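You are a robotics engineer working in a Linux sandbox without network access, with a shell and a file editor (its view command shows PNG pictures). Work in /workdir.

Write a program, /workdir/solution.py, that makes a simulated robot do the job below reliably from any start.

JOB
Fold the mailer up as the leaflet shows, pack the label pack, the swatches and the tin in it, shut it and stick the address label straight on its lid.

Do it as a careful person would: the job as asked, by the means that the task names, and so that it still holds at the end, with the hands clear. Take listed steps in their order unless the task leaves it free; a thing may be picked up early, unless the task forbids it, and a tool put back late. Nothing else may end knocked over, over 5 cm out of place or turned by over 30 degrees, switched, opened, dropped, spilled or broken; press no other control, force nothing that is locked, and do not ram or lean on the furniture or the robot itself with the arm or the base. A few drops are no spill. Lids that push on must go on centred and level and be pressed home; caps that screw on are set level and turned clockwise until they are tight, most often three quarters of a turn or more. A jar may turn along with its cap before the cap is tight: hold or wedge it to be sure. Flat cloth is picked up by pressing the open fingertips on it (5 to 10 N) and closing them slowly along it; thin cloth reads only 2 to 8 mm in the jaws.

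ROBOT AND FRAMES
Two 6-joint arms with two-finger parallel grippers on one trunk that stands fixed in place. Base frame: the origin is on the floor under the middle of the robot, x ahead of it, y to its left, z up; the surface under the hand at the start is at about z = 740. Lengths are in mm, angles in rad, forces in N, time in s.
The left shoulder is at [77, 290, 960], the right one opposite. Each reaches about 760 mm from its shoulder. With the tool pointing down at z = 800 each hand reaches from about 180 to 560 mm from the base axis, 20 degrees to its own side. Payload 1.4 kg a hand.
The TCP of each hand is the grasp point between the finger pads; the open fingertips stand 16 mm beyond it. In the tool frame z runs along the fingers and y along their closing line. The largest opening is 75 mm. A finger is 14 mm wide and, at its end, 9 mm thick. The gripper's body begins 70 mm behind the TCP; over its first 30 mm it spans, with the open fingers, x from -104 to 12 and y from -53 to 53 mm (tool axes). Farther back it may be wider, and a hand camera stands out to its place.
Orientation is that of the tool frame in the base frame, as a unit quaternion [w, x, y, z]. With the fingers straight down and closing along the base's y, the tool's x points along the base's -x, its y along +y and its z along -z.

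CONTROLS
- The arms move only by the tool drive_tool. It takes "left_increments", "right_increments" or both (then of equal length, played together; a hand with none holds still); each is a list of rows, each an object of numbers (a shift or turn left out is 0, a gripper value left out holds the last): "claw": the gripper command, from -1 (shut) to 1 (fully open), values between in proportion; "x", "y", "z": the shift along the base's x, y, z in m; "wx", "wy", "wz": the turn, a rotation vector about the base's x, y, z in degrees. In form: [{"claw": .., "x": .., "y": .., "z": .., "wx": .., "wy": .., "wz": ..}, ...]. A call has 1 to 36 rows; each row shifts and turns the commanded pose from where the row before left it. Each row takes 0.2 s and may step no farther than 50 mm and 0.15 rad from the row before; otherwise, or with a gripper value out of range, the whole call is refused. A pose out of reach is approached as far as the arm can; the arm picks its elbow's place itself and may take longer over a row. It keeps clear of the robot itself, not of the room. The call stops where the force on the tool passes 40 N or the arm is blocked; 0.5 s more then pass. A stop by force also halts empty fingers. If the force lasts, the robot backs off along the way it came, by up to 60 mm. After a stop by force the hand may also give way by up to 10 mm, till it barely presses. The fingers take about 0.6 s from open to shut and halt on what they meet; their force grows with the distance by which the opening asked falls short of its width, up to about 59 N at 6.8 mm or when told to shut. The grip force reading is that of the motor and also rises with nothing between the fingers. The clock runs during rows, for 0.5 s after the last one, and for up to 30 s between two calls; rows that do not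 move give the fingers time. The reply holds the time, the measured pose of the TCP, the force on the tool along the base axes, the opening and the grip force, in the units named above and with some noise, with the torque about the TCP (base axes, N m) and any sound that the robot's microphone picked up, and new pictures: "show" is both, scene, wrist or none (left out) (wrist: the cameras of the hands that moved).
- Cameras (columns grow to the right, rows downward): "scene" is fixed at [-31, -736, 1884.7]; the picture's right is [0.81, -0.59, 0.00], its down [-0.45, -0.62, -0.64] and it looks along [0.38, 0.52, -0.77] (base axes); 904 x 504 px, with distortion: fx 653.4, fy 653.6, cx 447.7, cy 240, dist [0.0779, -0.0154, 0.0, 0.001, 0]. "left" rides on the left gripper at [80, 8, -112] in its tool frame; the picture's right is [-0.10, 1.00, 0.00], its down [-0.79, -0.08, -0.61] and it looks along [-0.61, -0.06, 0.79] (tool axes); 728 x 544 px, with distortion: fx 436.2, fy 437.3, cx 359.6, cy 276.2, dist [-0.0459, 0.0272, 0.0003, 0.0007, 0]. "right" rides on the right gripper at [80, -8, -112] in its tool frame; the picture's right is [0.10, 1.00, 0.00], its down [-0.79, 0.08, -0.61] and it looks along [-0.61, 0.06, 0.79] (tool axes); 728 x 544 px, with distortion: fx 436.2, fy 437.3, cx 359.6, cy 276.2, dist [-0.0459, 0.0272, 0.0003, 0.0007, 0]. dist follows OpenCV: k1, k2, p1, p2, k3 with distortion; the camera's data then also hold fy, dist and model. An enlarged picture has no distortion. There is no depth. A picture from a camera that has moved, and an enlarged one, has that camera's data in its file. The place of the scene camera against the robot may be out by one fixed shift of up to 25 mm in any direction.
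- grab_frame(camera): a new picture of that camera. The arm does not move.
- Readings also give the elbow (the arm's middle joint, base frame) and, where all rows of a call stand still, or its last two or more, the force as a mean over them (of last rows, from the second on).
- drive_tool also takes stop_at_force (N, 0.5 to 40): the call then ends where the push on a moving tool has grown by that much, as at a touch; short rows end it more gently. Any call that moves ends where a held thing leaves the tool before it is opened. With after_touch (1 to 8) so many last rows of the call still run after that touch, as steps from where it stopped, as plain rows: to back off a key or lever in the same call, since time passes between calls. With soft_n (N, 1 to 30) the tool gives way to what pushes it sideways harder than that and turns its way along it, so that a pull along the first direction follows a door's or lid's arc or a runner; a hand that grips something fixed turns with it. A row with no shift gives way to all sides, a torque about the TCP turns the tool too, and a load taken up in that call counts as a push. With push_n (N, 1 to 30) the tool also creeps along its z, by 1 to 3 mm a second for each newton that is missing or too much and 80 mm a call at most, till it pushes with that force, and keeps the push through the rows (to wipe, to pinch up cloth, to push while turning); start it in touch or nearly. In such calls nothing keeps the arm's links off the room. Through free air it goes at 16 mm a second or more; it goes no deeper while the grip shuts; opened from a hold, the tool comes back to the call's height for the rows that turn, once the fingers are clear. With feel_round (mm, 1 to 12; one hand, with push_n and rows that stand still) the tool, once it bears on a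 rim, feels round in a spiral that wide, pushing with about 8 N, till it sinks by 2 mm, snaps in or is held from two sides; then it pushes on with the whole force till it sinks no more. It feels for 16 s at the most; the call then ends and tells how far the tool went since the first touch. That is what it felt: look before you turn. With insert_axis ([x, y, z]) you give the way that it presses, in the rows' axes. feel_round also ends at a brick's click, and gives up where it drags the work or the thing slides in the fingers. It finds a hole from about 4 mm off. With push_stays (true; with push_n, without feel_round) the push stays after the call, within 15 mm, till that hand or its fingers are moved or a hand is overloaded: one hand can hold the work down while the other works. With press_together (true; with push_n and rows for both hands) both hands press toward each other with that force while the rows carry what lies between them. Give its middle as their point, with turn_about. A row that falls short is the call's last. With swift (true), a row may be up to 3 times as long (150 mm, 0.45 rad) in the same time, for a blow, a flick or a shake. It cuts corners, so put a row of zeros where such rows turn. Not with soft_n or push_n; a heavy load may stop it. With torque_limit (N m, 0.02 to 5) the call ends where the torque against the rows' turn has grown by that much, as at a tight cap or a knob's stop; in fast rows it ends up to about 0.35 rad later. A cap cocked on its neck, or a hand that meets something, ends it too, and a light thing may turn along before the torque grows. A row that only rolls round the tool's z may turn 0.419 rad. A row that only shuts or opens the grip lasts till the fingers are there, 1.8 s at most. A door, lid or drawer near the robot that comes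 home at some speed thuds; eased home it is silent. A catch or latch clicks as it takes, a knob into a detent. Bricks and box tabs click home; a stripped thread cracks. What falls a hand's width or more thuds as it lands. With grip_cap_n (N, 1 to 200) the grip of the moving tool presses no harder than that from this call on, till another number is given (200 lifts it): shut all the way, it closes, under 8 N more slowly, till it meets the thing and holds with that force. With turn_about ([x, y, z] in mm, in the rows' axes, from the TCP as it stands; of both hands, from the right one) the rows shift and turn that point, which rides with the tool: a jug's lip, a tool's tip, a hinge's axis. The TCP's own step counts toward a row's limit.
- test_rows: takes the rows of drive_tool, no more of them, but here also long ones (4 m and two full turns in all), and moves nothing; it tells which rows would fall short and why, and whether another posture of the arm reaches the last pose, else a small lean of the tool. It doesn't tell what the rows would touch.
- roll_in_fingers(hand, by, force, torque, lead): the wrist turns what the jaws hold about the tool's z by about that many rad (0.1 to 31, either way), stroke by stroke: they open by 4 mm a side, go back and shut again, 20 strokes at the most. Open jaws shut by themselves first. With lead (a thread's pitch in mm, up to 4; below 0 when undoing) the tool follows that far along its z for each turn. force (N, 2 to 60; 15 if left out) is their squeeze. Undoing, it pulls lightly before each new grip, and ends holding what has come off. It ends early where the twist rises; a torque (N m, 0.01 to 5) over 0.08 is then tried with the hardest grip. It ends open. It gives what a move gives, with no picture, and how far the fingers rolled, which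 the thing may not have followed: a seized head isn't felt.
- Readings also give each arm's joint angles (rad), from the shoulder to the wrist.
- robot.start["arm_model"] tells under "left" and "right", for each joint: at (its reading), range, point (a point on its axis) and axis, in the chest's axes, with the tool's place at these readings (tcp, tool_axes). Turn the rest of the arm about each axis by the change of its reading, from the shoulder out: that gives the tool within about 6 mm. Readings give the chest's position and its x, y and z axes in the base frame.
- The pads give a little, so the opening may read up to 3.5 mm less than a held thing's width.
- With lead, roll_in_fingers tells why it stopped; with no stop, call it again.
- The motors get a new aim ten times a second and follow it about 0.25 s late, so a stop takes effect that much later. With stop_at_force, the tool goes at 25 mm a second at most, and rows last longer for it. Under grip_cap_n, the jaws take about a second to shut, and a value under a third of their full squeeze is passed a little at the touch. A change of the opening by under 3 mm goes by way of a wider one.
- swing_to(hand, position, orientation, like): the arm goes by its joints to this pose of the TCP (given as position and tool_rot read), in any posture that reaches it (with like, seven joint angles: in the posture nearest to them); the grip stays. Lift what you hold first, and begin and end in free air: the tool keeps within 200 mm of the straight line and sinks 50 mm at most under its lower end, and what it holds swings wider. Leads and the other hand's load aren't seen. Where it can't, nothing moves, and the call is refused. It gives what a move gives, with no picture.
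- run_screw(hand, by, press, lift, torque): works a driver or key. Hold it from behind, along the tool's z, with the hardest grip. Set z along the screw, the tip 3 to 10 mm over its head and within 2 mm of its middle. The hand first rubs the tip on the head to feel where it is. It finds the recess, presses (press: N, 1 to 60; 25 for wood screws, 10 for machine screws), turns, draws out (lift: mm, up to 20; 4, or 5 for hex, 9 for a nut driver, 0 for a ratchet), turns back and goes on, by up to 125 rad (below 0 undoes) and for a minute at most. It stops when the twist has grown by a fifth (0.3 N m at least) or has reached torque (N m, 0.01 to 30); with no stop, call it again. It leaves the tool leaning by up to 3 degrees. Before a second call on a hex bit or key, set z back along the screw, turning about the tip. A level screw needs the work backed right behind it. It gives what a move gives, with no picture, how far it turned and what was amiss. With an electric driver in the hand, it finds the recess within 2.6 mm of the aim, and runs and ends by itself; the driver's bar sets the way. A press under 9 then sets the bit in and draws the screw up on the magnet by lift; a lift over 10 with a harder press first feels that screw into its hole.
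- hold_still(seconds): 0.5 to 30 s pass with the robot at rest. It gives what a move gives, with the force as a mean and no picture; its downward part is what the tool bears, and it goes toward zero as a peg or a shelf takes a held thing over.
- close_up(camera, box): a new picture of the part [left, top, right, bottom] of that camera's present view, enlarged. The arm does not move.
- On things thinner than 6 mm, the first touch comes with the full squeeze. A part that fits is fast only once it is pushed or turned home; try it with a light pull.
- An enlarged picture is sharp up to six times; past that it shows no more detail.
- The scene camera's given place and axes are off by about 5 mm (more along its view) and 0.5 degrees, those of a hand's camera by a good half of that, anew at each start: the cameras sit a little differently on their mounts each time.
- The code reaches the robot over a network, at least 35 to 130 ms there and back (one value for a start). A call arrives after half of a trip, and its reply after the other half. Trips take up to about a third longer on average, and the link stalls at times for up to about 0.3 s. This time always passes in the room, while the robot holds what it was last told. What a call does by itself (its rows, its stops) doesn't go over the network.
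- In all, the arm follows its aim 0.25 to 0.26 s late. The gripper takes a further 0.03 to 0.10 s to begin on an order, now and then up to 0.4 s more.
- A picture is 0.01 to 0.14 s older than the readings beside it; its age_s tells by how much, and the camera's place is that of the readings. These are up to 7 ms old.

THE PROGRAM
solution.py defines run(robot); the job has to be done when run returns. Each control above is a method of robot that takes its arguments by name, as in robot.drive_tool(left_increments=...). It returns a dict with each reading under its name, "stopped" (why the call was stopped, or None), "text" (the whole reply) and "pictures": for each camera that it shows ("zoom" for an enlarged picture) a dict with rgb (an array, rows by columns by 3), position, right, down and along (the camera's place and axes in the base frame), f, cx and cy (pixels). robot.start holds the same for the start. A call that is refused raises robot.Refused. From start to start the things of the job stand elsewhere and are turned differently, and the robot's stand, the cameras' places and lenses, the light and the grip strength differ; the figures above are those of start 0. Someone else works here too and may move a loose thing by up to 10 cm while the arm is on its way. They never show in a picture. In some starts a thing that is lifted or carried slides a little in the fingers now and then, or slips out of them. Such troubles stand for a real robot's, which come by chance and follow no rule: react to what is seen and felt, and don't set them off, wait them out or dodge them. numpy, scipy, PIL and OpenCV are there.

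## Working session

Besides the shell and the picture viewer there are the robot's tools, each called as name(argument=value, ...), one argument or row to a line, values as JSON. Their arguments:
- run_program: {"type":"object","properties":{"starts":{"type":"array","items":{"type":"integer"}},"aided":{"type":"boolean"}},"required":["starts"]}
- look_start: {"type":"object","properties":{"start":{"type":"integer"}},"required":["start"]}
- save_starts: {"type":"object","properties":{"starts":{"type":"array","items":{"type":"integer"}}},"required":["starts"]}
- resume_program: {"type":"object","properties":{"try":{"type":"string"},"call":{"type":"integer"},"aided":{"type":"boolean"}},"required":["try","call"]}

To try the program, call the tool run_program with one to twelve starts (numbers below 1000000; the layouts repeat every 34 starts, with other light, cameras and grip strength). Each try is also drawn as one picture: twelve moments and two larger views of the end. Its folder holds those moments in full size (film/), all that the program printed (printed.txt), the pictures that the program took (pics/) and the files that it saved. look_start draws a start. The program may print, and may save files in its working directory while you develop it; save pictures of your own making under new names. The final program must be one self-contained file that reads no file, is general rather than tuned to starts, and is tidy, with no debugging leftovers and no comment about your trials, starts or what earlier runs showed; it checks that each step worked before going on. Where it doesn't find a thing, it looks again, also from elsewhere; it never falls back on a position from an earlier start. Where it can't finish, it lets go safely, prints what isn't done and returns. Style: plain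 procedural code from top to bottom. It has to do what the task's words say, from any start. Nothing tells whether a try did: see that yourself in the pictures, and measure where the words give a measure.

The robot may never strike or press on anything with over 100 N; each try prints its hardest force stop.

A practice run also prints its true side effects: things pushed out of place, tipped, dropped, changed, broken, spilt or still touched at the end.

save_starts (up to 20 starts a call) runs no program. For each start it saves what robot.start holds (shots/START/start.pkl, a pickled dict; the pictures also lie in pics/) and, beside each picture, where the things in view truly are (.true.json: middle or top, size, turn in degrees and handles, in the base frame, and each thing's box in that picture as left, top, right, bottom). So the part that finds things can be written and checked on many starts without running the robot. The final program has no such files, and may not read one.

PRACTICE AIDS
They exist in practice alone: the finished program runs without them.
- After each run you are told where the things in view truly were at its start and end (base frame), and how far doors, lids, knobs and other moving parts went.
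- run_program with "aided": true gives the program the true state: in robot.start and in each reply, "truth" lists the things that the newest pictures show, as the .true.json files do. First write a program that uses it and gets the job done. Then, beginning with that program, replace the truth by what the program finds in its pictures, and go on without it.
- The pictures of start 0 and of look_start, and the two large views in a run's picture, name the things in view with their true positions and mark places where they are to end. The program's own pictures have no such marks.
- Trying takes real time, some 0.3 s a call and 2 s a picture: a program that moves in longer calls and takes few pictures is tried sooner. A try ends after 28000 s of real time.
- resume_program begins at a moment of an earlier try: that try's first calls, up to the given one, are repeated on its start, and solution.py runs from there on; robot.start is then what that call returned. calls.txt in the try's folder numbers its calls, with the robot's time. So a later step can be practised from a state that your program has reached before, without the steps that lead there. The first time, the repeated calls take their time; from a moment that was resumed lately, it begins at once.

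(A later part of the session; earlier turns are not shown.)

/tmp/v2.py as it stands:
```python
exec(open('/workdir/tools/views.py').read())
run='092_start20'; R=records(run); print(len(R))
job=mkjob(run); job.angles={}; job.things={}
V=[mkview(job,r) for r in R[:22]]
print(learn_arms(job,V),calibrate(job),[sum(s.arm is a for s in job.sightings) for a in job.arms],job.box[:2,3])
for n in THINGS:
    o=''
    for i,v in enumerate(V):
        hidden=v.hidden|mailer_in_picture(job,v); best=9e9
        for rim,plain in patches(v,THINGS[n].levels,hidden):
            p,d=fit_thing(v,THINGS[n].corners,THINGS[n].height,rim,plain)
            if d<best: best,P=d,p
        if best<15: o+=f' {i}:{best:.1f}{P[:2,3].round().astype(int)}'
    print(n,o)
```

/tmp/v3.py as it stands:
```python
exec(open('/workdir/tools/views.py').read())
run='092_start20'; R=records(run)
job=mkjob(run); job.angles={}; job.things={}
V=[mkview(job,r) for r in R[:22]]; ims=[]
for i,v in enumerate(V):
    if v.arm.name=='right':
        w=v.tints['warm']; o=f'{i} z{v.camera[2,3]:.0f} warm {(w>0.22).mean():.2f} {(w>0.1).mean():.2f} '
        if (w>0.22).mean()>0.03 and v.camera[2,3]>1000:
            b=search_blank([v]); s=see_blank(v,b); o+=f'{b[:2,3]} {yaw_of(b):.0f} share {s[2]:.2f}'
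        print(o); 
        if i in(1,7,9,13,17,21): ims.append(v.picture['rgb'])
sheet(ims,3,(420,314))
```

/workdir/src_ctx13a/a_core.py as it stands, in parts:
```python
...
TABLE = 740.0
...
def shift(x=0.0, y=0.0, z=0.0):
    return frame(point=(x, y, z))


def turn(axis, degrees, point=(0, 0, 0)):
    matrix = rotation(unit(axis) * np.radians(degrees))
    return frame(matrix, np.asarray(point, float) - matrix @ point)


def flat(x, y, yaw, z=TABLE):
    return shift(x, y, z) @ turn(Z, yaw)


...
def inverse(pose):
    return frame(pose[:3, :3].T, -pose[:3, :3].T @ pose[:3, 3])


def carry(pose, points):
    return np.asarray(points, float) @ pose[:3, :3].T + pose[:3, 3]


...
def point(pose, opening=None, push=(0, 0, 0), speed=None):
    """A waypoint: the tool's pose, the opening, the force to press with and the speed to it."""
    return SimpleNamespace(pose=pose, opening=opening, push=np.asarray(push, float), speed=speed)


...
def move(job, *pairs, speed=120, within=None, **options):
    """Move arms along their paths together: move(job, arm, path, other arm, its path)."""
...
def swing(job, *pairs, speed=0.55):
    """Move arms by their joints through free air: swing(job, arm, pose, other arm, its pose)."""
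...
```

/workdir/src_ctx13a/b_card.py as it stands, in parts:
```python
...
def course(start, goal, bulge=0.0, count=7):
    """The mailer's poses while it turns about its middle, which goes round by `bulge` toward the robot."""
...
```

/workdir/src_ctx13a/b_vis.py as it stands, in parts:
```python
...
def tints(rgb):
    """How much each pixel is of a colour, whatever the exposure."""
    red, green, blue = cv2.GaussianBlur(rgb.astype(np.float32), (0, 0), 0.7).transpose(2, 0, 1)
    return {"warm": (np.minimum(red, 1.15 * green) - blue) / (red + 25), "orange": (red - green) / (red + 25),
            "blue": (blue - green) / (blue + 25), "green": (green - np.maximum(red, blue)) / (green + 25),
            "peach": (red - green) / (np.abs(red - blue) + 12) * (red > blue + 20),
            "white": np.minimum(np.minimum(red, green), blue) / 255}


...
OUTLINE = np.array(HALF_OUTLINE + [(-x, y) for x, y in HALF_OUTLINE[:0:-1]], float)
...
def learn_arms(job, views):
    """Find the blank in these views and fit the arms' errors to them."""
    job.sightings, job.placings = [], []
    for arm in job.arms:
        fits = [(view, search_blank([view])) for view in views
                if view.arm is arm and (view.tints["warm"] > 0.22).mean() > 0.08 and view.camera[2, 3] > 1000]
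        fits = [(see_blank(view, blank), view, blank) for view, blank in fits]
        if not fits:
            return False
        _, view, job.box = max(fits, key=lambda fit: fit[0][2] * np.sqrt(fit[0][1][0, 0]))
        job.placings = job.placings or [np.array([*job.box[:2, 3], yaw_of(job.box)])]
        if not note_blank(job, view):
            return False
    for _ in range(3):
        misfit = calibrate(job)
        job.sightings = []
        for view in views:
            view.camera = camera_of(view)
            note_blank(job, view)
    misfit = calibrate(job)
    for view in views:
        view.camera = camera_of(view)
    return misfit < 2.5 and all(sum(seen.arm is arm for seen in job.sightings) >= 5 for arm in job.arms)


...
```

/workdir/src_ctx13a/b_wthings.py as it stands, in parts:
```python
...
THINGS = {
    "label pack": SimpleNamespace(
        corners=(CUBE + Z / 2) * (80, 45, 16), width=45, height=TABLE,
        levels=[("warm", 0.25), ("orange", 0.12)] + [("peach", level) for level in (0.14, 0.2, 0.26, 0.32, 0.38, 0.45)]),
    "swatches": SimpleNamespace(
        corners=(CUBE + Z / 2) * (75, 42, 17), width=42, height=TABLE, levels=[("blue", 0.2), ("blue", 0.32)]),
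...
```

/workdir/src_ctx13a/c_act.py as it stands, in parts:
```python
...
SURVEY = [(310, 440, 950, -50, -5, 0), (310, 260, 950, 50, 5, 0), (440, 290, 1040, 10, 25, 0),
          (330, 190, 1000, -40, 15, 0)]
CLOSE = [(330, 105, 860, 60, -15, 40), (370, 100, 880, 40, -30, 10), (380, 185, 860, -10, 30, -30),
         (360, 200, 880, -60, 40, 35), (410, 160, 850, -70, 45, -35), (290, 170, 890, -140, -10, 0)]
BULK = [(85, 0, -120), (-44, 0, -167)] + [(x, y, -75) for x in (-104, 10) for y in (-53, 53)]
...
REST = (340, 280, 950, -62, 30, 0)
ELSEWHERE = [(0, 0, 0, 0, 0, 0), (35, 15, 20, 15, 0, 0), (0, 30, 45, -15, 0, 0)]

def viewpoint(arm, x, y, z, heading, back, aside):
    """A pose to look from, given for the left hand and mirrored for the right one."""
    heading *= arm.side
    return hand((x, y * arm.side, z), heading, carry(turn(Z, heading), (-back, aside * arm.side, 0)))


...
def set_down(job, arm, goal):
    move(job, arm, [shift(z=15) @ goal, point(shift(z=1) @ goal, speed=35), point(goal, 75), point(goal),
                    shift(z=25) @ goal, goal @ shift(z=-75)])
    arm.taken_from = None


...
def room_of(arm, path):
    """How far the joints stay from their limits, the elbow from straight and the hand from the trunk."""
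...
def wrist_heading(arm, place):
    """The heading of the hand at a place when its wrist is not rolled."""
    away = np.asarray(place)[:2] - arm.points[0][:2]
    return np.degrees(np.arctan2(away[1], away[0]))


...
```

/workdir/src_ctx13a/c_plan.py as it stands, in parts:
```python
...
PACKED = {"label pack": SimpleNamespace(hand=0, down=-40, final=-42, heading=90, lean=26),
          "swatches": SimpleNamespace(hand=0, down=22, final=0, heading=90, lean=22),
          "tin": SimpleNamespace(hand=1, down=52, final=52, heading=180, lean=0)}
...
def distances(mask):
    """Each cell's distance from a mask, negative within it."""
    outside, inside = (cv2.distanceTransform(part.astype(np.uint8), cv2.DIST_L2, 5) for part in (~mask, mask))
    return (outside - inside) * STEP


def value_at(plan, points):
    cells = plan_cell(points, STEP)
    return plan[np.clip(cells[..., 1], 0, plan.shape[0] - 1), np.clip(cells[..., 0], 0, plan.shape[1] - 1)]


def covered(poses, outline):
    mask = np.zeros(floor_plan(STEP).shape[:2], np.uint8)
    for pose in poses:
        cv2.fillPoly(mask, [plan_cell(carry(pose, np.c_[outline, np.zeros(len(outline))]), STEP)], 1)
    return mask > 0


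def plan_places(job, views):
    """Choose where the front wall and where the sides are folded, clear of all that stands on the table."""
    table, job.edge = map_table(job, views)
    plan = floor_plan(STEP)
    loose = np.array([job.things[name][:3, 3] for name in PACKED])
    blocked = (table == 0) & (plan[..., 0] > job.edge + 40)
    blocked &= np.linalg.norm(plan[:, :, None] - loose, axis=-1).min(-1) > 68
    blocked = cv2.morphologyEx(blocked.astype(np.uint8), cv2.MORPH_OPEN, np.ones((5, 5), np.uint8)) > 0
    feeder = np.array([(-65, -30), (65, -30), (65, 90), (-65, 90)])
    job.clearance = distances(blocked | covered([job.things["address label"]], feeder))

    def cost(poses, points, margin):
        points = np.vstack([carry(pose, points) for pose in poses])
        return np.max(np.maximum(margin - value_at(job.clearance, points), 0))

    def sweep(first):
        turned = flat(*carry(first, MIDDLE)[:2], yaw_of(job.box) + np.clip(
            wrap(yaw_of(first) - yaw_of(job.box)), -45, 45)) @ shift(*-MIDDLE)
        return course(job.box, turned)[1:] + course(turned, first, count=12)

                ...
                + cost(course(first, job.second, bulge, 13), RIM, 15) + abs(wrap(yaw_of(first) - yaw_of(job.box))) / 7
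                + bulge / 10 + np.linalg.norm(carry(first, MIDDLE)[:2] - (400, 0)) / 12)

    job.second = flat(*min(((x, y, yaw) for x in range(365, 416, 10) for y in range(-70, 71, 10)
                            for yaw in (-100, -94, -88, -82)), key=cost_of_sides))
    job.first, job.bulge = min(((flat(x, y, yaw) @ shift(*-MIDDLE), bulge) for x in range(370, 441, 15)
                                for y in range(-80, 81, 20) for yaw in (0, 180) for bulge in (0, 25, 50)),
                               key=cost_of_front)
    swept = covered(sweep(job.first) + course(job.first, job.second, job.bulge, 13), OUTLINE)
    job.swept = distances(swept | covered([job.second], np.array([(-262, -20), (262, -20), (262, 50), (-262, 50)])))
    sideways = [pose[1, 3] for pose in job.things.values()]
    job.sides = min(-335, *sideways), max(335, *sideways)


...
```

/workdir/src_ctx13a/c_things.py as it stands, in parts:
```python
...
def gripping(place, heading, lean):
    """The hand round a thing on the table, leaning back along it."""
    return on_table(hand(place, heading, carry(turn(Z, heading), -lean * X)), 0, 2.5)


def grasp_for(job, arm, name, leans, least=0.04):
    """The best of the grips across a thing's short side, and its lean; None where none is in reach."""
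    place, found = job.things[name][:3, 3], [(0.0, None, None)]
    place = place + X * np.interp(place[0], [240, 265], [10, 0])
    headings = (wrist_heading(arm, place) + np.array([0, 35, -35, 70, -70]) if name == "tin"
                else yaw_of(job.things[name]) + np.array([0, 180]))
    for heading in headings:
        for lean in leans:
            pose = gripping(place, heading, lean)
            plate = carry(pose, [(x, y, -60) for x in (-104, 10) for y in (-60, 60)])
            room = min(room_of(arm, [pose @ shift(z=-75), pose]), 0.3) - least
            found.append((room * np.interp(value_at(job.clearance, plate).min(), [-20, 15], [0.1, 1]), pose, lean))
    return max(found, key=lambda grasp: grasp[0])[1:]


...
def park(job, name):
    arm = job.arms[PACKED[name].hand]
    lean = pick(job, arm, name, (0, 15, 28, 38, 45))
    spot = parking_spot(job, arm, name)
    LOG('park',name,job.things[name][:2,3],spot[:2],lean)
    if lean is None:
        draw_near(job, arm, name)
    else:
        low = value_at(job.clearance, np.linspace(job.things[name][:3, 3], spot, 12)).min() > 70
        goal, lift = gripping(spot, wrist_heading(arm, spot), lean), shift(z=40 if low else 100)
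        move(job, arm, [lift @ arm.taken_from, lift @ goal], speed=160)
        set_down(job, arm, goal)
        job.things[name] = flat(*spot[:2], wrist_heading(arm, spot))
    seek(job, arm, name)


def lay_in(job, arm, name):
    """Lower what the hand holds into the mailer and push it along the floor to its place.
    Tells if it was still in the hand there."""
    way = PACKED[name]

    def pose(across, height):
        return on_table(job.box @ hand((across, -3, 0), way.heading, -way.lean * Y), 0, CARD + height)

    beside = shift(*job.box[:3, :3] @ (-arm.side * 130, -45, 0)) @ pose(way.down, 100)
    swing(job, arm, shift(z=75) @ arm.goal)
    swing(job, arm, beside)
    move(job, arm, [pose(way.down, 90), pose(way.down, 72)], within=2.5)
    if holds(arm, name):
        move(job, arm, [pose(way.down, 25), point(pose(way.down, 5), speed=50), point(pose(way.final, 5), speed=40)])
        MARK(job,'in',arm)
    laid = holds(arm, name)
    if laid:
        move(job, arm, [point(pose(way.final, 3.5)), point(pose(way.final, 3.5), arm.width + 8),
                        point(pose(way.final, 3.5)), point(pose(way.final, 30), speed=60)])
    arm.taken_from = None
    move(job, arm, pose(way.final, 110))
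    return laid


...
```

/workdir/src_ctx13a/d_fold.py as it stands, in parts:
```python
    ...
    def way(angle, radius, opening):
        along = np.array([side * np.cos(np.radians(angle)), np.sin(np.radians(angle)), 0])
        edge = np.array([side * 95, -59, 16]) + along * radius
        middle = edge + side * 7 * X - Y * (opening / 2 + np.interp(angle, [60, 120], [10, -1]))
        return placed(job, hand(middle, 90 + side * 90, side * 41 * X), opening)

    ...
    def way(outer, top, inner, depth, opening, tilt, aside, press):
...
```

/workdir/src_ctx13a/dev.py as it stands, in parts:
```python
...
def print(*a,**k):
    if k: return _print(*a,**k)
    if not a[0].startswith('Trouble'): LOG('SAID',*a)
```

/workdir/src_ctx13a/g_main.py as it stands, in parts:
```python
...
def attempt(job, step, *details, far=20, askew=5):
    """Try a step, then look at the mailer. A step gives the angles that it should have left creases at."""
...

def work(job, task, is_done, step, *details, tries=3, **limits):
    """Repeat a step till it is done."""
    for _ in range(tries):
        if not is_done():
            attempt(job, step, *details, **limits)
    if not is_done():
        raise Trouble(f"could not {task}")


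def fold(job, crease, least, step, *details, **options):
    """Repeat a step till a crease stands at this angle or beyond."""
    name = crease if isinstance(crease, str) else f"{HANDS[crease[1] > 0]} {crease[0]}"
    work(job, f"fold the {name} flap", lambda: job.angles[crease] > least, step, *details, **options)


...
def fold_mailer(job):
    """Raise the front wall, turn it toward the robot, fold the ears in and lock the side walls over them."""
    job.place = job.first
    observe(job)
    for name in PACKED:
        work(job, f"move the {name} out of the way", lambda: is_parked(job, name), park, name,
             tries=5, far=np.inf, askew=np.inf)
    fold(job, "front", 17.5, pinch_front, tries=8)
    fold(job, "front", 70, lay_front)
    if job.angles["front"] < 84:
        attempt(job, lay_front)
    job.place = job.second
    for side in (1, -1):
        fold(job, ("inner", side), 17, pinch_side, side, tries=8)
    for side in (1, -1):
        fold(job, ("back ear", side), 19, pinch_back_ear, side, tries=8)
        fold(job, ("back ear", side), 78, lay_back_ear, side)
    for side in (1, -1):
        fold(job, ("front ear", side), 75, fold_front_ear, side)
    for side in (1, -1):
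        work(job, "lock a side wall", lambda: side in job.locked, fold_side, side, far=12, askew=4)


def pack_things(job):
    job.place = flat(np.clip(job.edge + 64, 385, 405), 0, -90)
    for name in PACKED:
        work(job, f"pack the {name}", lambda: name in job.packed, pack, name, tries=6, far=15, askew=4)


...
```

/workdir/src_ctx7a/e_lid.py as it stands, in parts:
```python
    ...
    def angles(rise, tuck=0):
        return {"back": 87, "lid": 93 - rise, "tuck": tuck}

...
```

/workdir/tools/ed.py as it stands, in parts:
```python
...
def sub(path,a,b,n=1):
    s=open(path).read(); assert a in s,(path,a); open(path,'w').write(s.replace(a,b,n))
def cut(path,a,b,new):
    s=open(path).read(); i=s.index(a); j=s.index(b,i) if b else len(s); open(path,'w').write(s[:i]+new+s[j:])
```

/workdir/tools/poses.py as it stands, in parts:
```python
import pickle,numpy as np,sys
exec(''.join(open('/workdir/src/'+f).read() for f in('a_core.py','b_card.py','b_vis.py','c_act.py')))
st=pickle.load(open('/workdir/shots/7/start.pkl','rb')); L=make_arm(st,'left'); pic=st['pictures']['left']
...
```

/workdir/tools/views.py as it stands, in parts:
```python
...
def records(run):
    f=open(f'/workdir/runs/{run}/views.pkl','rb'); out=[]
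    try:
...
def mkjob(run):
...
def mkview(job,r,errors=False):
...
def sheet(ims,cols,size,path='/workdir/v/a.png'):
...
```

View /workdir/v/a.png

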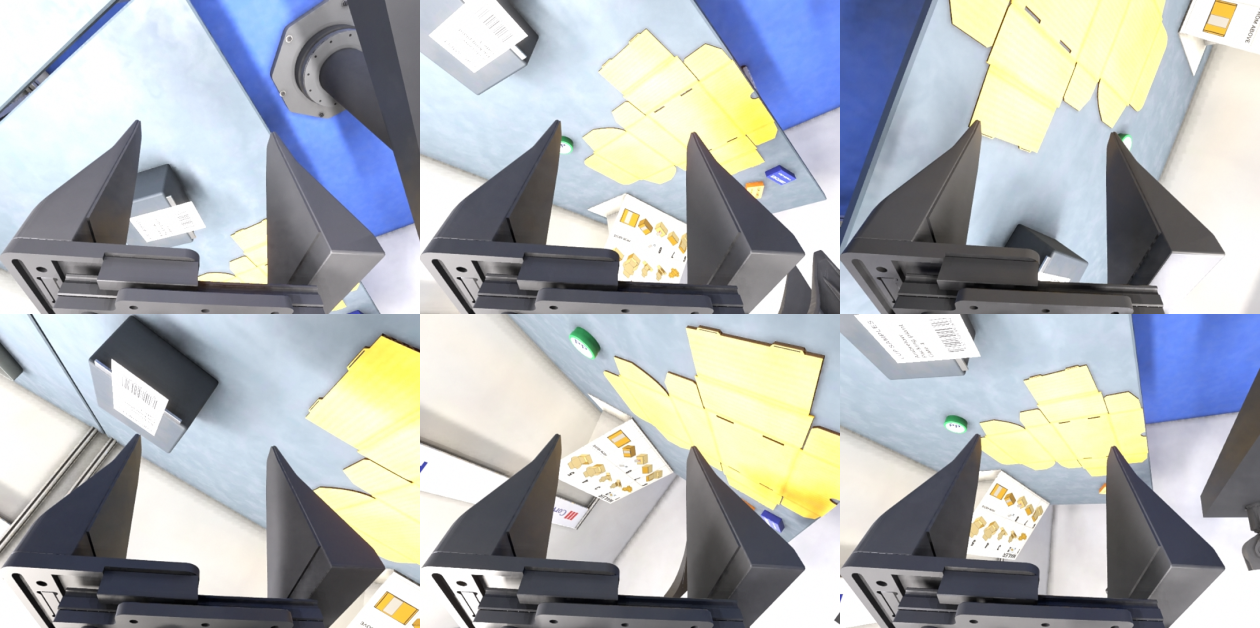

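```bash
cd /workdir/src; python3 - <<'P'
exec(open('/workdir/tools/ed.py').read())
sub('b_vis.py','''    return {"warm": (np.minimum(red, 1.15 * green) - blue) / (red + 25), "orange": (red - green) / (red + 25),
''','''    warm = (np.minimum(red, 1.15 * green) - blue) / (red + 25)
    warm = np.maximum(warm, np.minimum(0.6, warm * np.interp(green, [245, 254], [1, 4]))).astype(np.float32)
    return {"warm": warm, "orange": (red - green) / (red + 25),
''')
sub('b_vis.py','> 0.22).mean() > 0.08','> 0.22).mean() > 0.04')
P
cd ..; python3 -W ignore /tmp/v3.py;  python3 -W ignore /tmp/v2.py; python3 - <<'P'
import json
exec(open('/workdir/tools/views.py').read())
R=records('092_start20'); 
for n,t in R[5]['truth'].items():
    if n in THINGS or n=='mailer': print(n,t['centre'],t['yaw'])
job=mkjob('092_start20'); V=[mkview(job,r) for r in R[:22]]
sheet([np.dstack([(V[i].tints['warm']>0.22)*255]*3).astype(np.uint8) for i in (1,7,9,13,17,21)],3,(320,240))
P
```

```text
1 z1081 warm 0.02 0.03 
3 z1070 warm 0.01 0.03 
5 z1120 warm 0.02 0.06 
7 z1103 warm 0.15 0.17 [408.  92.] -93 share 0.65
9 z969 warm 0.18 0.22 
11 z1027 warm 0.34 0.37 [408. 104.] -90 share 0.75
13 z919 warm 0.13 0.18 
15 z904 warm 0.13 0.14 
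17 z870 warm 0.20 0.24 
19 z1031 warm 0.15 0.17 [420. 104.] -90 share 0.71
21 z1021 warm 0.09 0.11 [402.  68.] -90 share 0.66
54
True 0.6507394035624047 [11, 9] [419.7 110.6]
label pack  0:1.8[444 462] 2:1.5[444 462] 4:3.5[859 372] 12:14.3[1648 1287] 15:3.1[443 466] 21:9.6[886 430]
swatches  0:1.6[357 422] 2:2.2[357 424] 7:2.7[356 424] 11:9.9[ 256 -144] 15:3.4[357 423] 19:10.4[ 259 -199]
tin  5:1.9[679 -47] 6:2.1[680 -48] 8:1.8[682 -49] 10:3.0[680 -48] 14:2.1[682 -51] 16:2.2[684 -53] 17:1.6[682 -43] 21:3.0[681 -46]
address label  1:8.6[ 223 -372] 2:8.5[469 279] 6:12.6[ 597 -205] 7:3.0[ 499 -279] 13:1.6[ 500 -281] 20:5.6[ 487 -281]
mailer [418.0, 111.0, 741.0] -90.0
label pack [442.0, 464.0, 748.0] 64.0
swatches [354.0, 425.0, 748.0] -79.0
tin [679.0, -48.0, 748.0] 143.0
address label [494.0, -282.0, 815.0] -104.0
```

View /workdir/v/a.png

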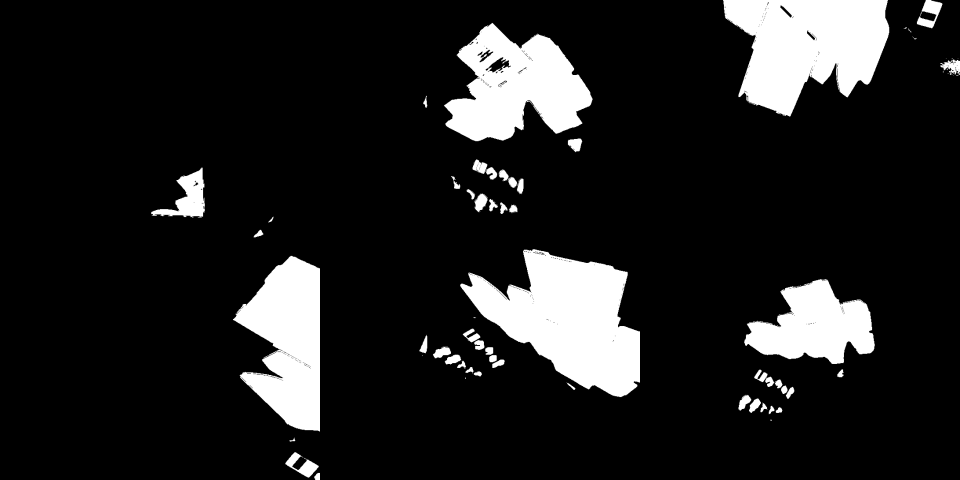

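```bash
cd /workdir; cat tools/plan.py | head -60; cat tools/dry.py | head -80; python3 -W ignore - <<'P'
exec(open('/workdir/tools/views.py').read())
job=mkjob('092_start20')
for ch in [(0,0,0,0,0,0),(35,15,20,15,0,0),(0,30,45,-15,0,0),(15,40,20,-8,0,0),(20,35,-10,-12,0,0),(20,25,30,-5,0,0),(25,45,15,-10,5,0)]:
    print(ch,[round(min(room_of(a,[viewpoint(a,*np.add(p,ch))]) for a in job.arms),2) for p in SURVEY+CLOSE+[REST]])
P
```

```text
exec(open('/workdir/tools/views.py').read())
ims=[]
for run in sys.argv[1:]:
    job=mkjob(run); job.angles={}; job.things={}; V=[mkview(job,r) for r in records(run)[:22]]
    ck=f'/workdir/v/cal_{run}.pkl'
    if os.path.exists(ck):
        job.box,E,job.things=pickle.load(open(ck,'rb'))
        for a,e in zip(job.arms,E): a.error=e
        for v in V: v.camera=camera_of(v)
    else:
        learn_arms(job,V); job.things={n:find_thing(job,V,n) for n in THINGS}; pickle.dump((job.box,[a.error for a in job.arms],job.things),open(ck,'wb'))
    L=job.things['address label']
    if L[:2,1]@(L[:2,3]-job.arms[1].points[0][:2])<0: job.things['address label']=L@turn(Z,180)
    t=time.time(); plan_places(job,V); t=time.time()-t
    pickle.dump({k:v for k,v in job.__dict__.items() if k not in('robot','arms','sightings')},open(f'/workdir/v/job{run.split("start")[1]}.pkl','wb'))
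    im=np.full((*job.swept.shape,3),200,np.uint8); im[job.swept<0]=(240,220,150); im[job.clearance<0]=(90,90,90); im[(job.swept<0)&(job.clearance<0)]=(255,0,0); im[job.edge//STEP]=(0,0,255)
    for P,c in((job.box,(0,0,0)),(job.first,(0,150,0)),(job.second,(200,0,200))): cv2.polylines(im,[plan_cell(carry(P,np.c_[OUTLINE,OUTLINE[:,0]*0]),STEP)],True,c,1)
    o=''
    for n,w in PACKED.items():
        a=job.arms[w.hand]; p=job.things[n][:3,3]; sp=parking_spot(job,a,n); cv2.circle(im,tuple(map(int,plan_cell(p,STEP))),8,(0,0,0),1)
        ok=value_at(job.swept,p)>min(62,value_at(job.swept,sp)-12) and grasp_for(job,a,n,[w.lean])[0] is not None
        if not ok: o+=f' {n[0]}:{value_at(job.swept,p):.0f}->{value_at(job.swept,sp):.0f} lean {grasp_for(job,a,n,(0,15,28,38,45))[1]}'; job.things[n]=flat(*sp[:2],0); cv2.circle(im,tuple(map(int,plan_cell(sp,STEP))),8,(0,120,255),2)
    print(run,f'{t:.1f}s edge',job.edge,'first',job.first[:2,3],round(yaw_of(job.first)),job.bulge,'second',job.second[:2,3],round(yaw_of(job.second)),o)
    im=im[::-1,::-1].copy(); cv2.putText(im,run[9:],(3,15),0,.5,(255,255,255),2); ims.append(im)
sheet(ims,min(len(ims),3),(450,289))
"""Kinematic dry run of solution.py: reach, joint limits, table and hand-hand clearance."""
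import sys,pickle,json,os,copy,numpy as np
from scipy.spatial import cKDTree
s=int(sys.argv[1]) if len(sys.argv)>1 else 7
G={'__name__':'sol'};exec(compile(open('/workdir/solution.py').read(),'solution.py','exec'),G);globals().update({k:v for k,v in G.items() if not k.startswith('__')})
st=pickle.load(open(f'/workdir/shots/{s}/start.pkl','rb'))
st['truth']=json.load(open(f'/workdir/shots/{s}/pics/000_scene.true.json'))['things']
def cloud(a,q,w):
    T,ax,pt=chain(a,q);P=[]
    for b in gripper_blocks(w):
        for i in range(len(b)):
            for j in range(i): P.append(np.linspace(b[i],b[j],7))
    P=[np.c_[carry(T,np.vstack(P)),np.zeros(sum(map(len,P)))]]
    def cap(p,q,r): P.append(np.c_[np.linspace(p,q,10),np.full(10,r)])
    cap(carry(T,[-44,0,-110]),carry(T,[-44,0,-175]),30);cap(carry(T,[0,0,-120]),carry(T,[80,0,-120]),8);cap(carry(T,[82,0,-120]),carry(T,[83,0,-120]),20)
    wc=carry(T,[-44,0,-167]);o=unit(np.cross(ax[3],unit(pt[3]-wc)));o*=np.sign(o@(pt[4]-wc))
    cap(wc,wc+o*62,35);cap(wc,pt[3],38);cap(pt[3],pt[2]+Z*40,40);cap(pt[2],pt[1],42)
    return np.vstack(P)
FEED=None
if 'JOB' in os.environ: FEED=inverse(pickle.load(open(os.environ['JOB'],'rb'))['things']['address label']@shift(0,30,-75))
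class Mock:
    class Refused(Exception): pass
    def __init__(m):
        m.start=st;m.a={h:make_arm(st,h) for h in HANDS};m.q={h:m.a[h].zero.copy() for h in HANDS};m.c={h:m.a[h].zero.copy() for h in HANDS};m.T={h:m.a[h].tool.copy() for h in HANDS};m.w={h:75. for h in HANDS};m.t=0;m.n=0;m.hist=[]
    def rep(m,**k):
        r={'stopped':None,'text':'','time':m.t,'pictures':{}}
        for h in HANDS:
            T=chain(m.a[h],m.q[h])[0];x,y,z,w=Rotation.from_matrix(T[:3,:3]).as_quat()
            r.update({h+'_position':list(T[:3,3]),h+'_tool_rot':[w,x,y,z],h+'_joint angles':list(np.insert(m.q[h],2,0)),h+'_width':max(m.w[h],2),h+'_wrist_force':[0,0,0],h+'_grasp_force':0,h+'_moment':[0,0,0]})
        r.update(k);return r
    def sync(m):
        job=G.get('DRYJOB')
        if job:
            for a in job.arms: m.q[a.name]=a.joints.copy();m.c[a.name]=a.command.copy();m.T[a.name]=chain(a,a.command)[0];m.w[a.name]=a.opening
            G['DRYJOB']=None
    def swing_to(m,hand,position,orientation): m.sync();m.T[hand]=chain(m.a[hand],m.q[hand])[0];return m.rep()
    def drive_tool(m,**k):
        import traceback;fn='/'.join(f.name for f in traceback.extract_stack() if f.name not in('<module>','run','move','send','g','drive_tool','swing','work','attempt','fold'));m.sync();n=len(k.get('left_increments') or k.get('right_increments'));dm=999;zm=999;lim=''
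        for i in range(n):
            for h in HANDS:
                if h+'_increments' in k:
                    r=k[h+'_increments'][i];T=m.T[h];m.T[h]=T=frame(rotation(np.radians([r['wx'],r['wy'],r['wz']]))@T[:3,:3],T[:3,3]+1000*np.array([r['x'],r['y'],r['z']]));m.w[h]=(r['claw']+1)*37.5
                    m.c[h],e=solve(m.a[h],T,m.c[h]);m.q[h]=np.clip(m.q[h],m.c[h]-FRICTION[1],m.c[h]+FRICTION[0])
                    mg=np.minimum(m.c[h]-m.a[h].limits[:,0],m.a[h].limits[:,1]-m.c[h]);mg[2]=min(m.c[h][2]-0.35,3.05-m.c[h][2])
                    if mg.min()<0.08: lim=f' LIMIT {h} j{mg.argmin()+1} {mg.min():.2f}'
            m.t+=.2
            if i%2==0 or i==n-1:
                A,B=[cloud(m.a[h],m.q[h],m.w[h]) for h in HANDS]
                A2,B2=A[::3],B[::3];D=(np.linalg.norm(A2[:,None,:3]-B2[None,:,:3],axis=2)-A2[:,None,3]-B2[None,:,3]);d=D.min()
                if d<dm: dm=d;ij=np.unravel_index(D.argmin(),D.shape);wh=' '.join(str(np.round(carry(inverse(chain(m.a[h],m.q[h])[0]),C[k,:3])).astype(int)) for h,C,k in zip(HANDS,(A2,B2),ij))
                for h,C in zip(HANDS,(A,B)):
                    body=np.linalg.norm(C[:,:3]-chain(m.a[h],m.q[h])[0][:3,3],axis=1)>50
                    zm=min(zm,(C[body,2]-C[body,3]).min()-740)
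                    pl=((C[:,0]-C[:,3]<140)&(C[:,2]-C[:,3]<905)&(C[:,2]+C[:,3]>850))[:-10]
                    if pl.any(): lim+=' PLATE'
                    tr=(np.abs(carry(chain(m.a[h],m.c[h])[0],BULK))-TRUNK).max(1).min()
                    if tr<16: lim=f' TRUNK {h} {tr:.0f}'
                    if FEED is not None and 'peel' not in fn:
                        Q=np.abs(carry(FEED,C[:,:3]))-(60,59,75); g=(np.linalg.norm(np.maximum(Q,0),axis=1)-C[:,3]).min()
                        if g<12: lim=f' FEEDER {h} {g:.0f}'
        m.t+=.6
        if dm<24 or (zm<8 and 'pinch_up' not in fn) or lim: G['LOG'](f'!! {fn} hands {dm:.0f} {wh if dm<24 else str()} table {zm:.0f}{lim[:30]}')
        return m.rep()
    def hold_still(m,**k): return m.rep()
    def grab_frame(m,camera): return {'text':'','pictures':{camera:dict(st['pictures'][camera],rgb=st['pictures'][camera]['rgb']*0)}}
    def close_up(m,camera,box): return {'text':'','pictures':{'zoom':dict(st['pictures'][camera],rgb=st['pictures'][camera]['rgb']*0)}}
os.makedirs(f'/tmp/dry{s}',exist_ok=True);os.chdir(f'/tmp/dry{s}');os.system(f'rm -f /tmp/dry{s}/*')
G['DRY']=True;G['STIFFNESS']=STIFFNESS*float(os.environ.get('HARD',1e6))
m=Mock()
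try: G['run'](m)
finally:
    os.system("grep '!!' log.txt | cut -c1-150 | tail -30; tail -1 log.txt | cut -c1-60");print('time',round(m.t))
(0, 0, 0, 0, 0, 0) [np.float64(0.25), np.float64(0.31), np.float64(0.34), np.float64(0.31), np.float64(0.38), np.float64(0.36), np.float64(0.47), np.float64(0.32), np.float64(0.34), np.float64(-0.03), np.float64(0.5)]
(35, 15, 20, 15, 0, 0) [np.float64(0.11), np.float64(0.22), np.float64(0.15), np.float64(0.24), np.float64(0.37), np.float64(0.42), np.float64(0.71), np.float64(0.5), np.float64(0.49), np.float64(0.29), np.float64(0.55)]
(0, 30, 45, -15, 0, 0) [np.float64(0.11), np.float64(0.16), np.float64(0.13), np.float64(0.08), np.float64(0.63), np.float64(-0.77), np.float64(0.77), np.float64(-1.35), np.float64(0.46), np.float64(-0.06), np.float64(0.11)]
(15, 40, 20, -8, 0, 0) [np.float64(0.18), np.float64(0.25), np.float64(0.24), np.float64(0.2), np.float64(0.57), np.float64(0.1), np.float64(0.6), np.float64(-0.87), np.float64(0.42), np.float64(0.04), np.float64(0.26)]
(20, 35, -10, -12, 0, 0) [np.float64(0.3), np.float64(0.37), np.float64(0.37), np.float64(0.31), np.float64(0.58), np.float64(0.13), np.float64(0.54), np.float64(-0.78), np.float64(0.42), np.float64(0.02), np.float64(0.35)]
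(20, 25, 30, -5, 0, 0) [np.float64(0.13), np.float64(0.21), np.float64(0.18), np.float64(0.17), np.float64(0.57), np.float64(0.1), np.float64(0.67), np.float64(-0.71), np.float64(0.45), np.float64(0.09), np.float64(0.29)]
(25, 45, 15, -10, 5, 0) [np.float64(0.19), np.float64(0.34), np.float64(0.4), np.float64(0.28), np.float64(0.58), np.float64(0.15), np.float64(0.55), np.float64(-1.08), np.float64(0.43), np.float64(-0.79), np.float64(0.25)]
```

```bash
cd /workdir; python3 -W ignore - <<'P'
exec(open('/workdir/tools/views.py').read())
job=mkjob('092_start20')
for ch in [(20,40,-5,8,0,0),(15,50,0,12,0,0),(10,45,10,20,0,0),(20,45,-10,5,-5,0)]:
    print(ch,np.round([min(room_of(a,[viewpoint(a,*np.add(p,ch))]) for a in job.arms) for p in SURVEY+CLOSE+[REST]],2).tolist())
P
python3 -W ignore - <<'P'
import json,glob,numpy as np
for s in range(34):
    try: T={t['name']:t for t in json.load(open(f'/workdir/shots/{s}/pics/000_scene.true.json'))['things']}
    except Exception as e: print(s,'none'); continue
    print(s,*[f"{n[:3]}({T[n]['centre'][0]:.0f},{T[n]['centre'][1]:.0f},{T[n]['yaw']:.0f})" for n in ('mailer','label pack','swatches','tin','address label') if n in T])
P
```

```text
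(20, 40, -5, 8, 0, 0) [0.23, 0.33, 0.34, 0.33, 0.36, 0.4, 0.6, 0.34, 0.36, 0.14, 0.53]
(15, 50, 0, 12, 0, 0) [0.21, 0.31, 0.31, 0.32, 0.31, 0.44, 0.59, 0.38, 0.34, 0.14, 0.53]
(10, 45, 10, 20, 0, 0) [0.16, 0.26, 0.24, 0.29, 0.26, 0.54, 0.62, 0.56, 0.36, 0.17, 0.56]
(20, 45, -10, 5, -5, 0) [0.24, 0.31, 0.22, 0.26, 0.4, 0.29, 0.62, 0.24, 0.4, 0.1, 0.48]
0 mai(450,24,167) lab(448,242,98) swa(414,346,-128) tin(407,-391,54) add(615,-348,-60)
1 mai(365,-107,-114) lab(576,150,25) swa(352,240,-102) tin(427,-458,49) add(593,-404,-112)
2 mai(387,-35,-2) lab(337,428,-141) swa(264,316,-52) tin(347,-352,-81) add(499,-375,-55)
3 mai(464,-72,20) lab(337,272,-124) swa(443,329,133) tin(315,-261,-34) add(486,-433,-78)
4 mai(426,74,145) lab(492,424,-172) swa(351,368,-142) tin(315,-333,-29) add(476,-306,-66)
5 mai(421,36,-116) lab(383,343,-179) swa(301,245,50) tin(461,-504,-39)
6 mai(507,55,142) lab(387,394,154) swa(638,220,76) tin(346,-280,167) add(563,-402,-103)
7 mai(362,-96,-94) lab(389,230,-74) add(540,-438,-63)
8 mai(421,-64,-151) lab(375,299,-24) swa(365,408,129) tin(386,-478,-133) add(575,-426,-95)
9 mai(429,29,113) lab(491,328,41) swa(392,389,68) tin(267,-252,-166) add(394,-382,-94)
10 mai(293,-72,-99) lab(514,242,31) swa(457,159,-9) tin(560,-284,165) add(506,-445,-80)
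11 mai(441,-57,-83) lab(423,314,87) swa(578,320,-114) tin(422,-369,1) add(692,-259,-72)
12 mai(469,-168,42) lab(487,153,107) swa(380,249,-143) tin(466,-524,-5) add(640,-390,-70)
13 mai(475,42,99) lab(368,338,8) swa(490,406,56) tin(364,-236,-159) add(497,-323,-114)
14 mai(562,-14,98) lab(472,346,-95) swa(386,224,-103) tin(358,-366,155) add(536,-476,-71)
15 mai(349,-44,-92) lab(494,234,-57) swa(361,282,52) tin(700,-181,118) add(644,-356,-96)
16 mai(443,-51,-108) lab(632,241,166) swa(427,273,85) tin(677,-335,93) add(446,-418,-73)
17 mai(459,16,55) lab(425,398,-42) swa(306,317,-153) tin(406,-273,-79) add(642,-398,-62)
18 mai(423,-50,-121) lab(478,413,45) swa(375,251,80) tin(310,-325,-10) add(478,-396,-112)
19 mai(430,-187,26) lab(551,298,-89) swa(470,269,90) tin(305,-352,34) add(403,-494,-119)
20 mai(418,111,-90) lab(442,464,64) swa(354,425,-79) tin(679,-48,143) add(494,-282,-104)
21 mai(453,-36,-27) lab(420,344,-108) swa(306,323,169) tin(442,-384,9) add(616,-412,-58)
22 mai(446,-28,153) lab(492,183,-113) swa(419,288,114) tin(391,-359,-179) add(551,-434,-93)
23 mai(379,-79,-129) lab(464,377,-35) swa(354,178,138) tin(413,-434,171) add(596,-376,-54)
24 mai(404,-56,-75) lab(346,363,-174) swa(390,259,-158) tin(315,-488,-48) add(619,-315,-96)
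25 mai(468,-81,-71) lab(528,247,-123) swa(633,225,-53) tin(465,-340,47) add(708,-465,-65)
26 mai(348,82,-118) lab(424,370,-30) swa(270,390,76) tin(368,-191,6) add(545,-348,-58)
27 mai(467,-5,-88) lab(401,305,94) swa(504,362,69) tin(632,-188,120) add(564,-365,-116)
28 mai(401,-89,121) lab(575,260,-134) swa(338,278,-13) tin(315,-385,-139) add(605,-352,-97)
29 mai(390,92,-132) lab(446,369,-32) swa(339,490,-89) tin(339,-369,153) add(494,-331,-83)
30 mai(466,-32,9) lab(253,518,10) swa(242,392,-77) tin(322,-301,101) add(476,-290,-90)
31 mai(447,16,-113) lab(413,368,78) swa(533,317,51) tin(403,-300,110) add(679,-287,-74)
32 mai(471,-3,-116) lab(599,311,73) swa(462,362,-115) tin(414,-322,153) add(604,-420,-79)
33 mai(515,-77,156) lab(358,139,-5) swa(410,262,118) tin(281,-281,-92) add(552,-441,-97)
```

```bash
cd /workdir/src; python3 - <<'P'
exec(open('/workdir/tools/ed.py').read())
sub('c_act.py','(0, 30, 45, -15, 0, 0)]','(15, 50, 0, 12, 0, 0)]')
sub('c_things.py','''    headings = (wrist_heading(arm, place) + np.array([0, 35, -35, 70, -70]) if name == "tin"
''','''    headings = (wrist_heading(arm, place) + np.array([0, 12, -12, 24, -24, 36, -36, 70, -70]) if name == "tin"
''')
sub('c_things.py','''            plate = carry(pose, [(x, y, -60) for x in (-104, 10) for y in (-60, 60)])
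            room = min(room_of(arm, [pose @ shift(z=-75), pose]), 0.3) - least
            found.append((room * np.interp(value_at(job.clearance, plate).min(), [-20, 15], [0.1, 1]), pose, lean))
''','''            bulk = carry(pose, BULK + [(x, 0, -120) for x in (65, 105)])
            clearance = value_at(job.clearance, bulk[bulk[:, 2] < TABLE + 105]).min()
            room = min(room_of(arm, [pose @ shift(z=-75), pose]), 0.3) - least
            found.append((room * np.interp(clearance, [-15, 10, 35], [0.01, 0.1, 1]), pose, lean))
''')
sub('c_things.py','''        low = value_at(job.clearance, np.linspace(job.things[name][:3, 3], spot, 12)).min() > 70
''','''        low = lean < 20 and value_at(job.clearance, np.linspace(job.things[name][:3, 3], spot, 12)).min() > 70
''')
P
cd ..; cat > tools/grasps.py <<'P'
import json
exec(open('/workdir/tools/views.py').read())
job=mkjob('092_start20')
for s in range(34):
    T={t['name']:t for t in json.load(open(f'/workdir/shots/{s}/pics/000_scene.true.json'))['things']}
    if not all(n in T for n in THINGS): continue
    job.things={n:flat(*T[n]['centre'][:2],T[n]['yaw']) for n in THINGS}
    L=job.things['address label']
    if L[:2,1]@(L[:2,3]-job.arms[1].points[0][:2])<0: L=L@turn(Z,180)
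    job.clearance=distances(covered([L],np.array([(-65,-30),(65,-30),(65,90),(-65,90)])))
    o=''
    for n,w in PACKED.items():
        a=job.arms[w.hand]; pose,lean=grasp_for(job,a,n,(0,15,28,38,45))
        if pose is None: o+=f' {n[0]}:NONE'; continue
        bulk=carry(pose,BULK+[(x,0,-120) for x in (65,105)]); c=value_at(job.clearance,bulk[bulk[:,2]<TABLE+105]).min(); r=room_of(a,[pose@shift(z=-75),pose])
        if c<40 or r<0.2 or lean>20: o+=f' {n[0]}:lean{lean} c{c:.0f} r{r:.2f}'
    if o: print(s,o)
P
python3 -W ignore tools/grasps.py
```

```text
1  l:lean28 c419 r0.56
4  t:lean0 c38 r0.55
6  s:NONE
8  t:lean0 c36 r0.59
10  t:lean28 c37 r0.97
11  s:lean28 c399 r0.47
15  t:lean45 c41 r0.35
16  l:lean28 c543 r0.41 t:lean38 c37 r0.38
18  t:lean0 c35 r0.37
20  t:lean45 c106 r0.14
22  t:lean0 c36 r0.67
25  s:lean38 c653 r0.41
27  t:lean28 c52 r0.33
30  l:lean0 c724 r0.19 s:lean0 c548 r0.18
32  l:lean45 c510 r0.17
```

```bash
cd /workdir/src; python3 - <<'P'
exec(open('/workdir/tools/ed.py').read())
sub('c_things.py','''    beside = shift(*job.box[:3, :3] @ (-arm.side * 130, -45, 0)) @ pose(way.down, 100)
    swing(job, arm, shift(z=75) @ arm.goal)
    swing(job, arm, beside)
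    move(job, arm, [pose(way.down, 90), pose(way.down, 72)], within=2.5)
''','''    across = carry(inverse(job.box), arm.goal[:3, 3])[0]
    ahead = shift(*job.box[:3, 1] * -45)
    swing(job, arm, shift(z=75) @ arm.goal)
    swing(job, arm, shift(*job.box[:3, 0] * (np.sign(across) * max(280, abs(across)) - across)) @ arm.goal)
    swing(job, arm, ahead @ pose(-arm.side * 280, 105))
    move(job, arm, [point(ahead @ pose(way.down - arm.side * 90, 100), speed=170), pose(way.down, 90),
                    pose(way.down, 72)], within=2.5)
''')
sub('c_plan.py','''    swept = covered(sweep(job.first) + course(job.first, job.second, job.bulge, 13), OUTLINE)
    job.swept = distances(swept | covered([job.second], np.array([(-262, -20), (262, -20), (262, 50), (-262, 50)])))
''','''    job.third = flat(np.clip(job.edge + 64, 385, 405), 0, -90)
    job.swept = distances(covered(sweep(job.first) + course(job.first, job.second, job.bulge, 13), OUTLINE)
                          | covered([job.second], rectangle(262, -20, 50)) | covered([job.third], rectangle(195, -60, 200)))
''')
sub('c_plan.py','''def plan_places(job, views):
    """Choose where the front wall and where the sides are folded, clear of all that stands on the table."""''','''def rectangle(half_width, near, far):
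    return np.array([(-half_width, near), (half_width, near), (half_width, far), (-half_width, far)])


def plan_places(job, views):
    """Choose three places clear of all that stands on the table: to fold the front wall, to fold the
    sides, and to pack and shut the mailer."""''')
sub('c_plan.py','''    feeder = np.array([(-65, -30), (65, -30), (65, 90), (-65, 90)])
    job.clearance = distances(blocked | covered([job.things["address label"]], feeder))''','''    job.clearance = distances(blocked | covered([job.things["address label"]], rectangle(65, -30, 90)))''')
sub('g_main.py','''    job.place = flat(np.clip(job.edge + 64, 385, 405), 0, -90)
''','''    job.place = job.third
''')
sub('g_main.py','''def work(job, task, is_done, step, *details, tries=3, **limits):
    """Repeat a step till it is done."""
    for _ in range(tries):
        if not is_done():
            attempt(job, step, *details, **limits)
''','''def work(job, task, is_done, step, *details, tries=3, prepare=lambda: None, **limits):
    """Repeat a step till it is done."""
    for _ in range(tries):
        if not is_done():
            prepare()
            attempt(job, step, *details, **limits)
''')
cut('g_main.py','''    fold(job, "front", 17.5, pinch_front, tries=8)''','''def pack_things''','''    fold(job, "front", 70, lay_front, tries=4, far=40, askew=9,
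         prepare=lambda: fold(job, "front", 17.5, pinch_front, tries=8))
    if job.angles["front"] < 84:
        attempt(job, lay_front)
    job.place = job.second
    for side in (1, -1):
        fold(job, ("inner", side), 17, pinch_side, side, tries=8)
    for side in (1, -1):
        fold(job, ("back ear", side), 78, lay_back_ear, side, tries=4,
             prepare=lambda: fold(job, ("back ear", side), 19, pinch_back_ear, side, tries=8))
    for side in (1, -1):
        fold(job, ("front ear", side), 75, fold_front_ear, side)
    for side in (1, -1):
        work(job, "lock a side wall", lambda: side in job.locked, fold_side, side, far=12, askew=4,
             prepare=lambda: fold(job, ("inner", side), 13, pinch_side, side, tries=8))


''')
sub('c_things.py','carry(turn(Z, heading), -lean * X)), 0, 2.5)','carry(turn(Z, heading), -lean * X)), 0, 3.5)')
sub('c_act.py','''[shift(z=15) @ goal, point(shift(z=1) @ goal, speed=35), point(goal, 75), point(goal),
                    shift(z=25) @ goal''','''[shift(z=15) @ goal, point(shift(z=1) @ goal, speed=35), point(shift(z=1) @ goal, 75),
                    point(shift(z=2) @ goal), shift(z=25) @ goal''')
P
sed -n '/def pack_things/,/def shut_lid/p' g_main.py; cd ..; for r in runs/08[89]_* runs/09[0-2]_*; do f=$r/log.txt; n=$(grep -n ' held ' $f | head -1 | cut -d: -f1); [ -z "$n" ] && continue; echo "$r"; tail -n +$n $f | awk '/ 133 | squeezed /{ match($0,/ r:tip.* w[0-9]+/); s=substr($0,RSTART,RLENGTH); match($0,/ T[=~][-0-9]+/); t=substr($0,RSTART,RLENGTH); print "   ",$3,s,t} /==>.*tuck/{print "   ",$0; exit}' | cut -c1-150; done
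```

```text
def pack_things(job):
    job.place = job.third
    for name in PACKED:
        work(job, f"pack the {name}", lambda: name in job.packed, pack, name, tries=6, far=15, askew=4)


def shut_lid(job):
runs/088_start12
    133  r:tip[ 21.4  86.1 155. ] err[ 3.4  5.9 -3. ] F[ 2.6 -7.2  6.9] w60  T=134
    squeezed  r:tip[ 18.4  68.4 158. ] err[ 0.4 -4.3  6.7] F[ 0.5 -3.9  0.6] w18  T=145
runs/088_start4
runs/089_start12
    133  r:tip[ 28.3 121.4 134.6] err[ 10.3  39.9 -23.1] F[ 1.4 -3.7 -0.7] w60  T=14
    squeezed  r:tip[ 22.6  92.  140.6] err[  4.6  18.2 -10.6] F[ 0.1  1.8 -1.9] w16  T=24
    [527 912s] ==> (368,10,-95) sh0.80 lid:-4 tuck:14
runs/089_start22
    133  r:tip[ 20.1  80.5 154. ] err[ 2.1 -0.2 -3.9] F[ 1.7 -7.3  5.2] w60  T=132
    squeezed  r:tip[ 16.9  66.2 158.8] err[-1.1 -6.9  7.5] F[ 1.3 -2.   1. ] w18  T=143
    [523 849s] ==> (374,-6,-90) sh0.84 lid:-3 tuck:76 t+:84!89 i+:96!91
runs/089_start30
runs/089_start4
    133  r:tip[ 18.7  84.4 157.6] err[ 0.7  3.4 -0.2] F[ 1.  -6.1  6.6] w60  T=132
    squeezed  r:tip[ 15.7  68.4 160.5] err[-2.3 -4.8  9.1] F[ 1.5 -5.3  1. ] w17  T=142
    [529 868s] ==> (374,3,-92) sh0.87 lid:-4 tuck:77
runs/091_start15
    133  r:tip[ 20.3  84.3 156.6] err[ 2.3  2.3 -1.1] F[ 1.9 -6.9  6.6] w60  T=126
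    squeezed  r:tip[ 15.1  72.8 160.4] err[-2.9 -1.5  9.1] F[ 0.3 -3.   1.3] w16  T=145
    [543 917s] ==> (377,9,-93) sh0.83 OFF[ 1.8 -2.8] 0.0 t0 lid:-3 tuck:80 i-:94!99
runs/091_start22
    133  r:tip[ 23.   76.6 146.3] err[  5.   -4.3 -11.6] F[ 3.  -8.6  4. ] w60  T=132
    squeezed  r:tip[ 19.2  71.  148.9] err[ 1.2 -2.2 -2.4] F[-0.1 -1.7 -0.3] w15  T=158
    [546 888s] ==> (390,-11,-94) sh0.88 lid:-1 tuck:93 t+:84!88 i+:96!91
runs/091_start4
    133  r:tip[ 21.   78.8 152.3] err[ 3.  -2.6 -5.4] F[ 2.8 -7.9  5.8] w60  T=132
    squeezed  r:tip[ 15.2  65.4 155.5] err[-2.8 -8.4  4.2] F[ 1.6 -5.5  0.8] w16  T=151
    [597 976s] ==> (370,3,-93) sh0.80 lid:-4 tuck:80
runs/092_start11
    [486 862s] ==> (1012,150,-1) sh0.22 OFF[-488.5  632.5] 106.0 t84 lid:18 tuck:-11 w-:0 w+:10
runs/092_start2
    133  r:tip[ 22.1  75.7 148.2] err[ 4.1 -5.  -9.7] F[ 3.5 -8.4  4.7] w61  T=134
    squeezed  r:tip[ 19.1  65.4 150.9] err[ 1.1 -7.5 -0.5] F[ 0.8 -4.1  0.6] w16  T=155
    [533 917s] ==> (369,-1,-91) sh0.84 lid:-4 tuck:87
runs/092_start25
    133  r:tip[ 21.1  81.2 146.6] err[  3.1  -0.7 -11.1] F[ 2.7 -7.1  5.8] w61  T=139
    squeezed  r:tip[ 18.5  68.1 150.5] err[ 0.5 -6.2 -0.7] F[ 1.2 -4.3  0.3] w16  T=157
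    [622 1041s] ==> (392,5,-92) sh0.85 lid:-4 tuck:84
runs/092_start26
    [511 860s] ==> (383,4,-91) sh0.81 lid:-2 tuck:1 w-:-2 w+:-2
runs/092_start9
    133  r:tip[ 19.9  80.7 153.1] err[ 1.9 -0.  -4.8] F[ 1.8 -8.6  6.2] w60  T=127
    squeezed  r:tip[ 15.9  69.4 157.4] err[-2.1 -3.7  6.1] F[ 1.5 -1.5  1.9] w17  T=142
    [573 945s] ==> (369,9,-93) sh0.82 lid:-4 tuck:77
```

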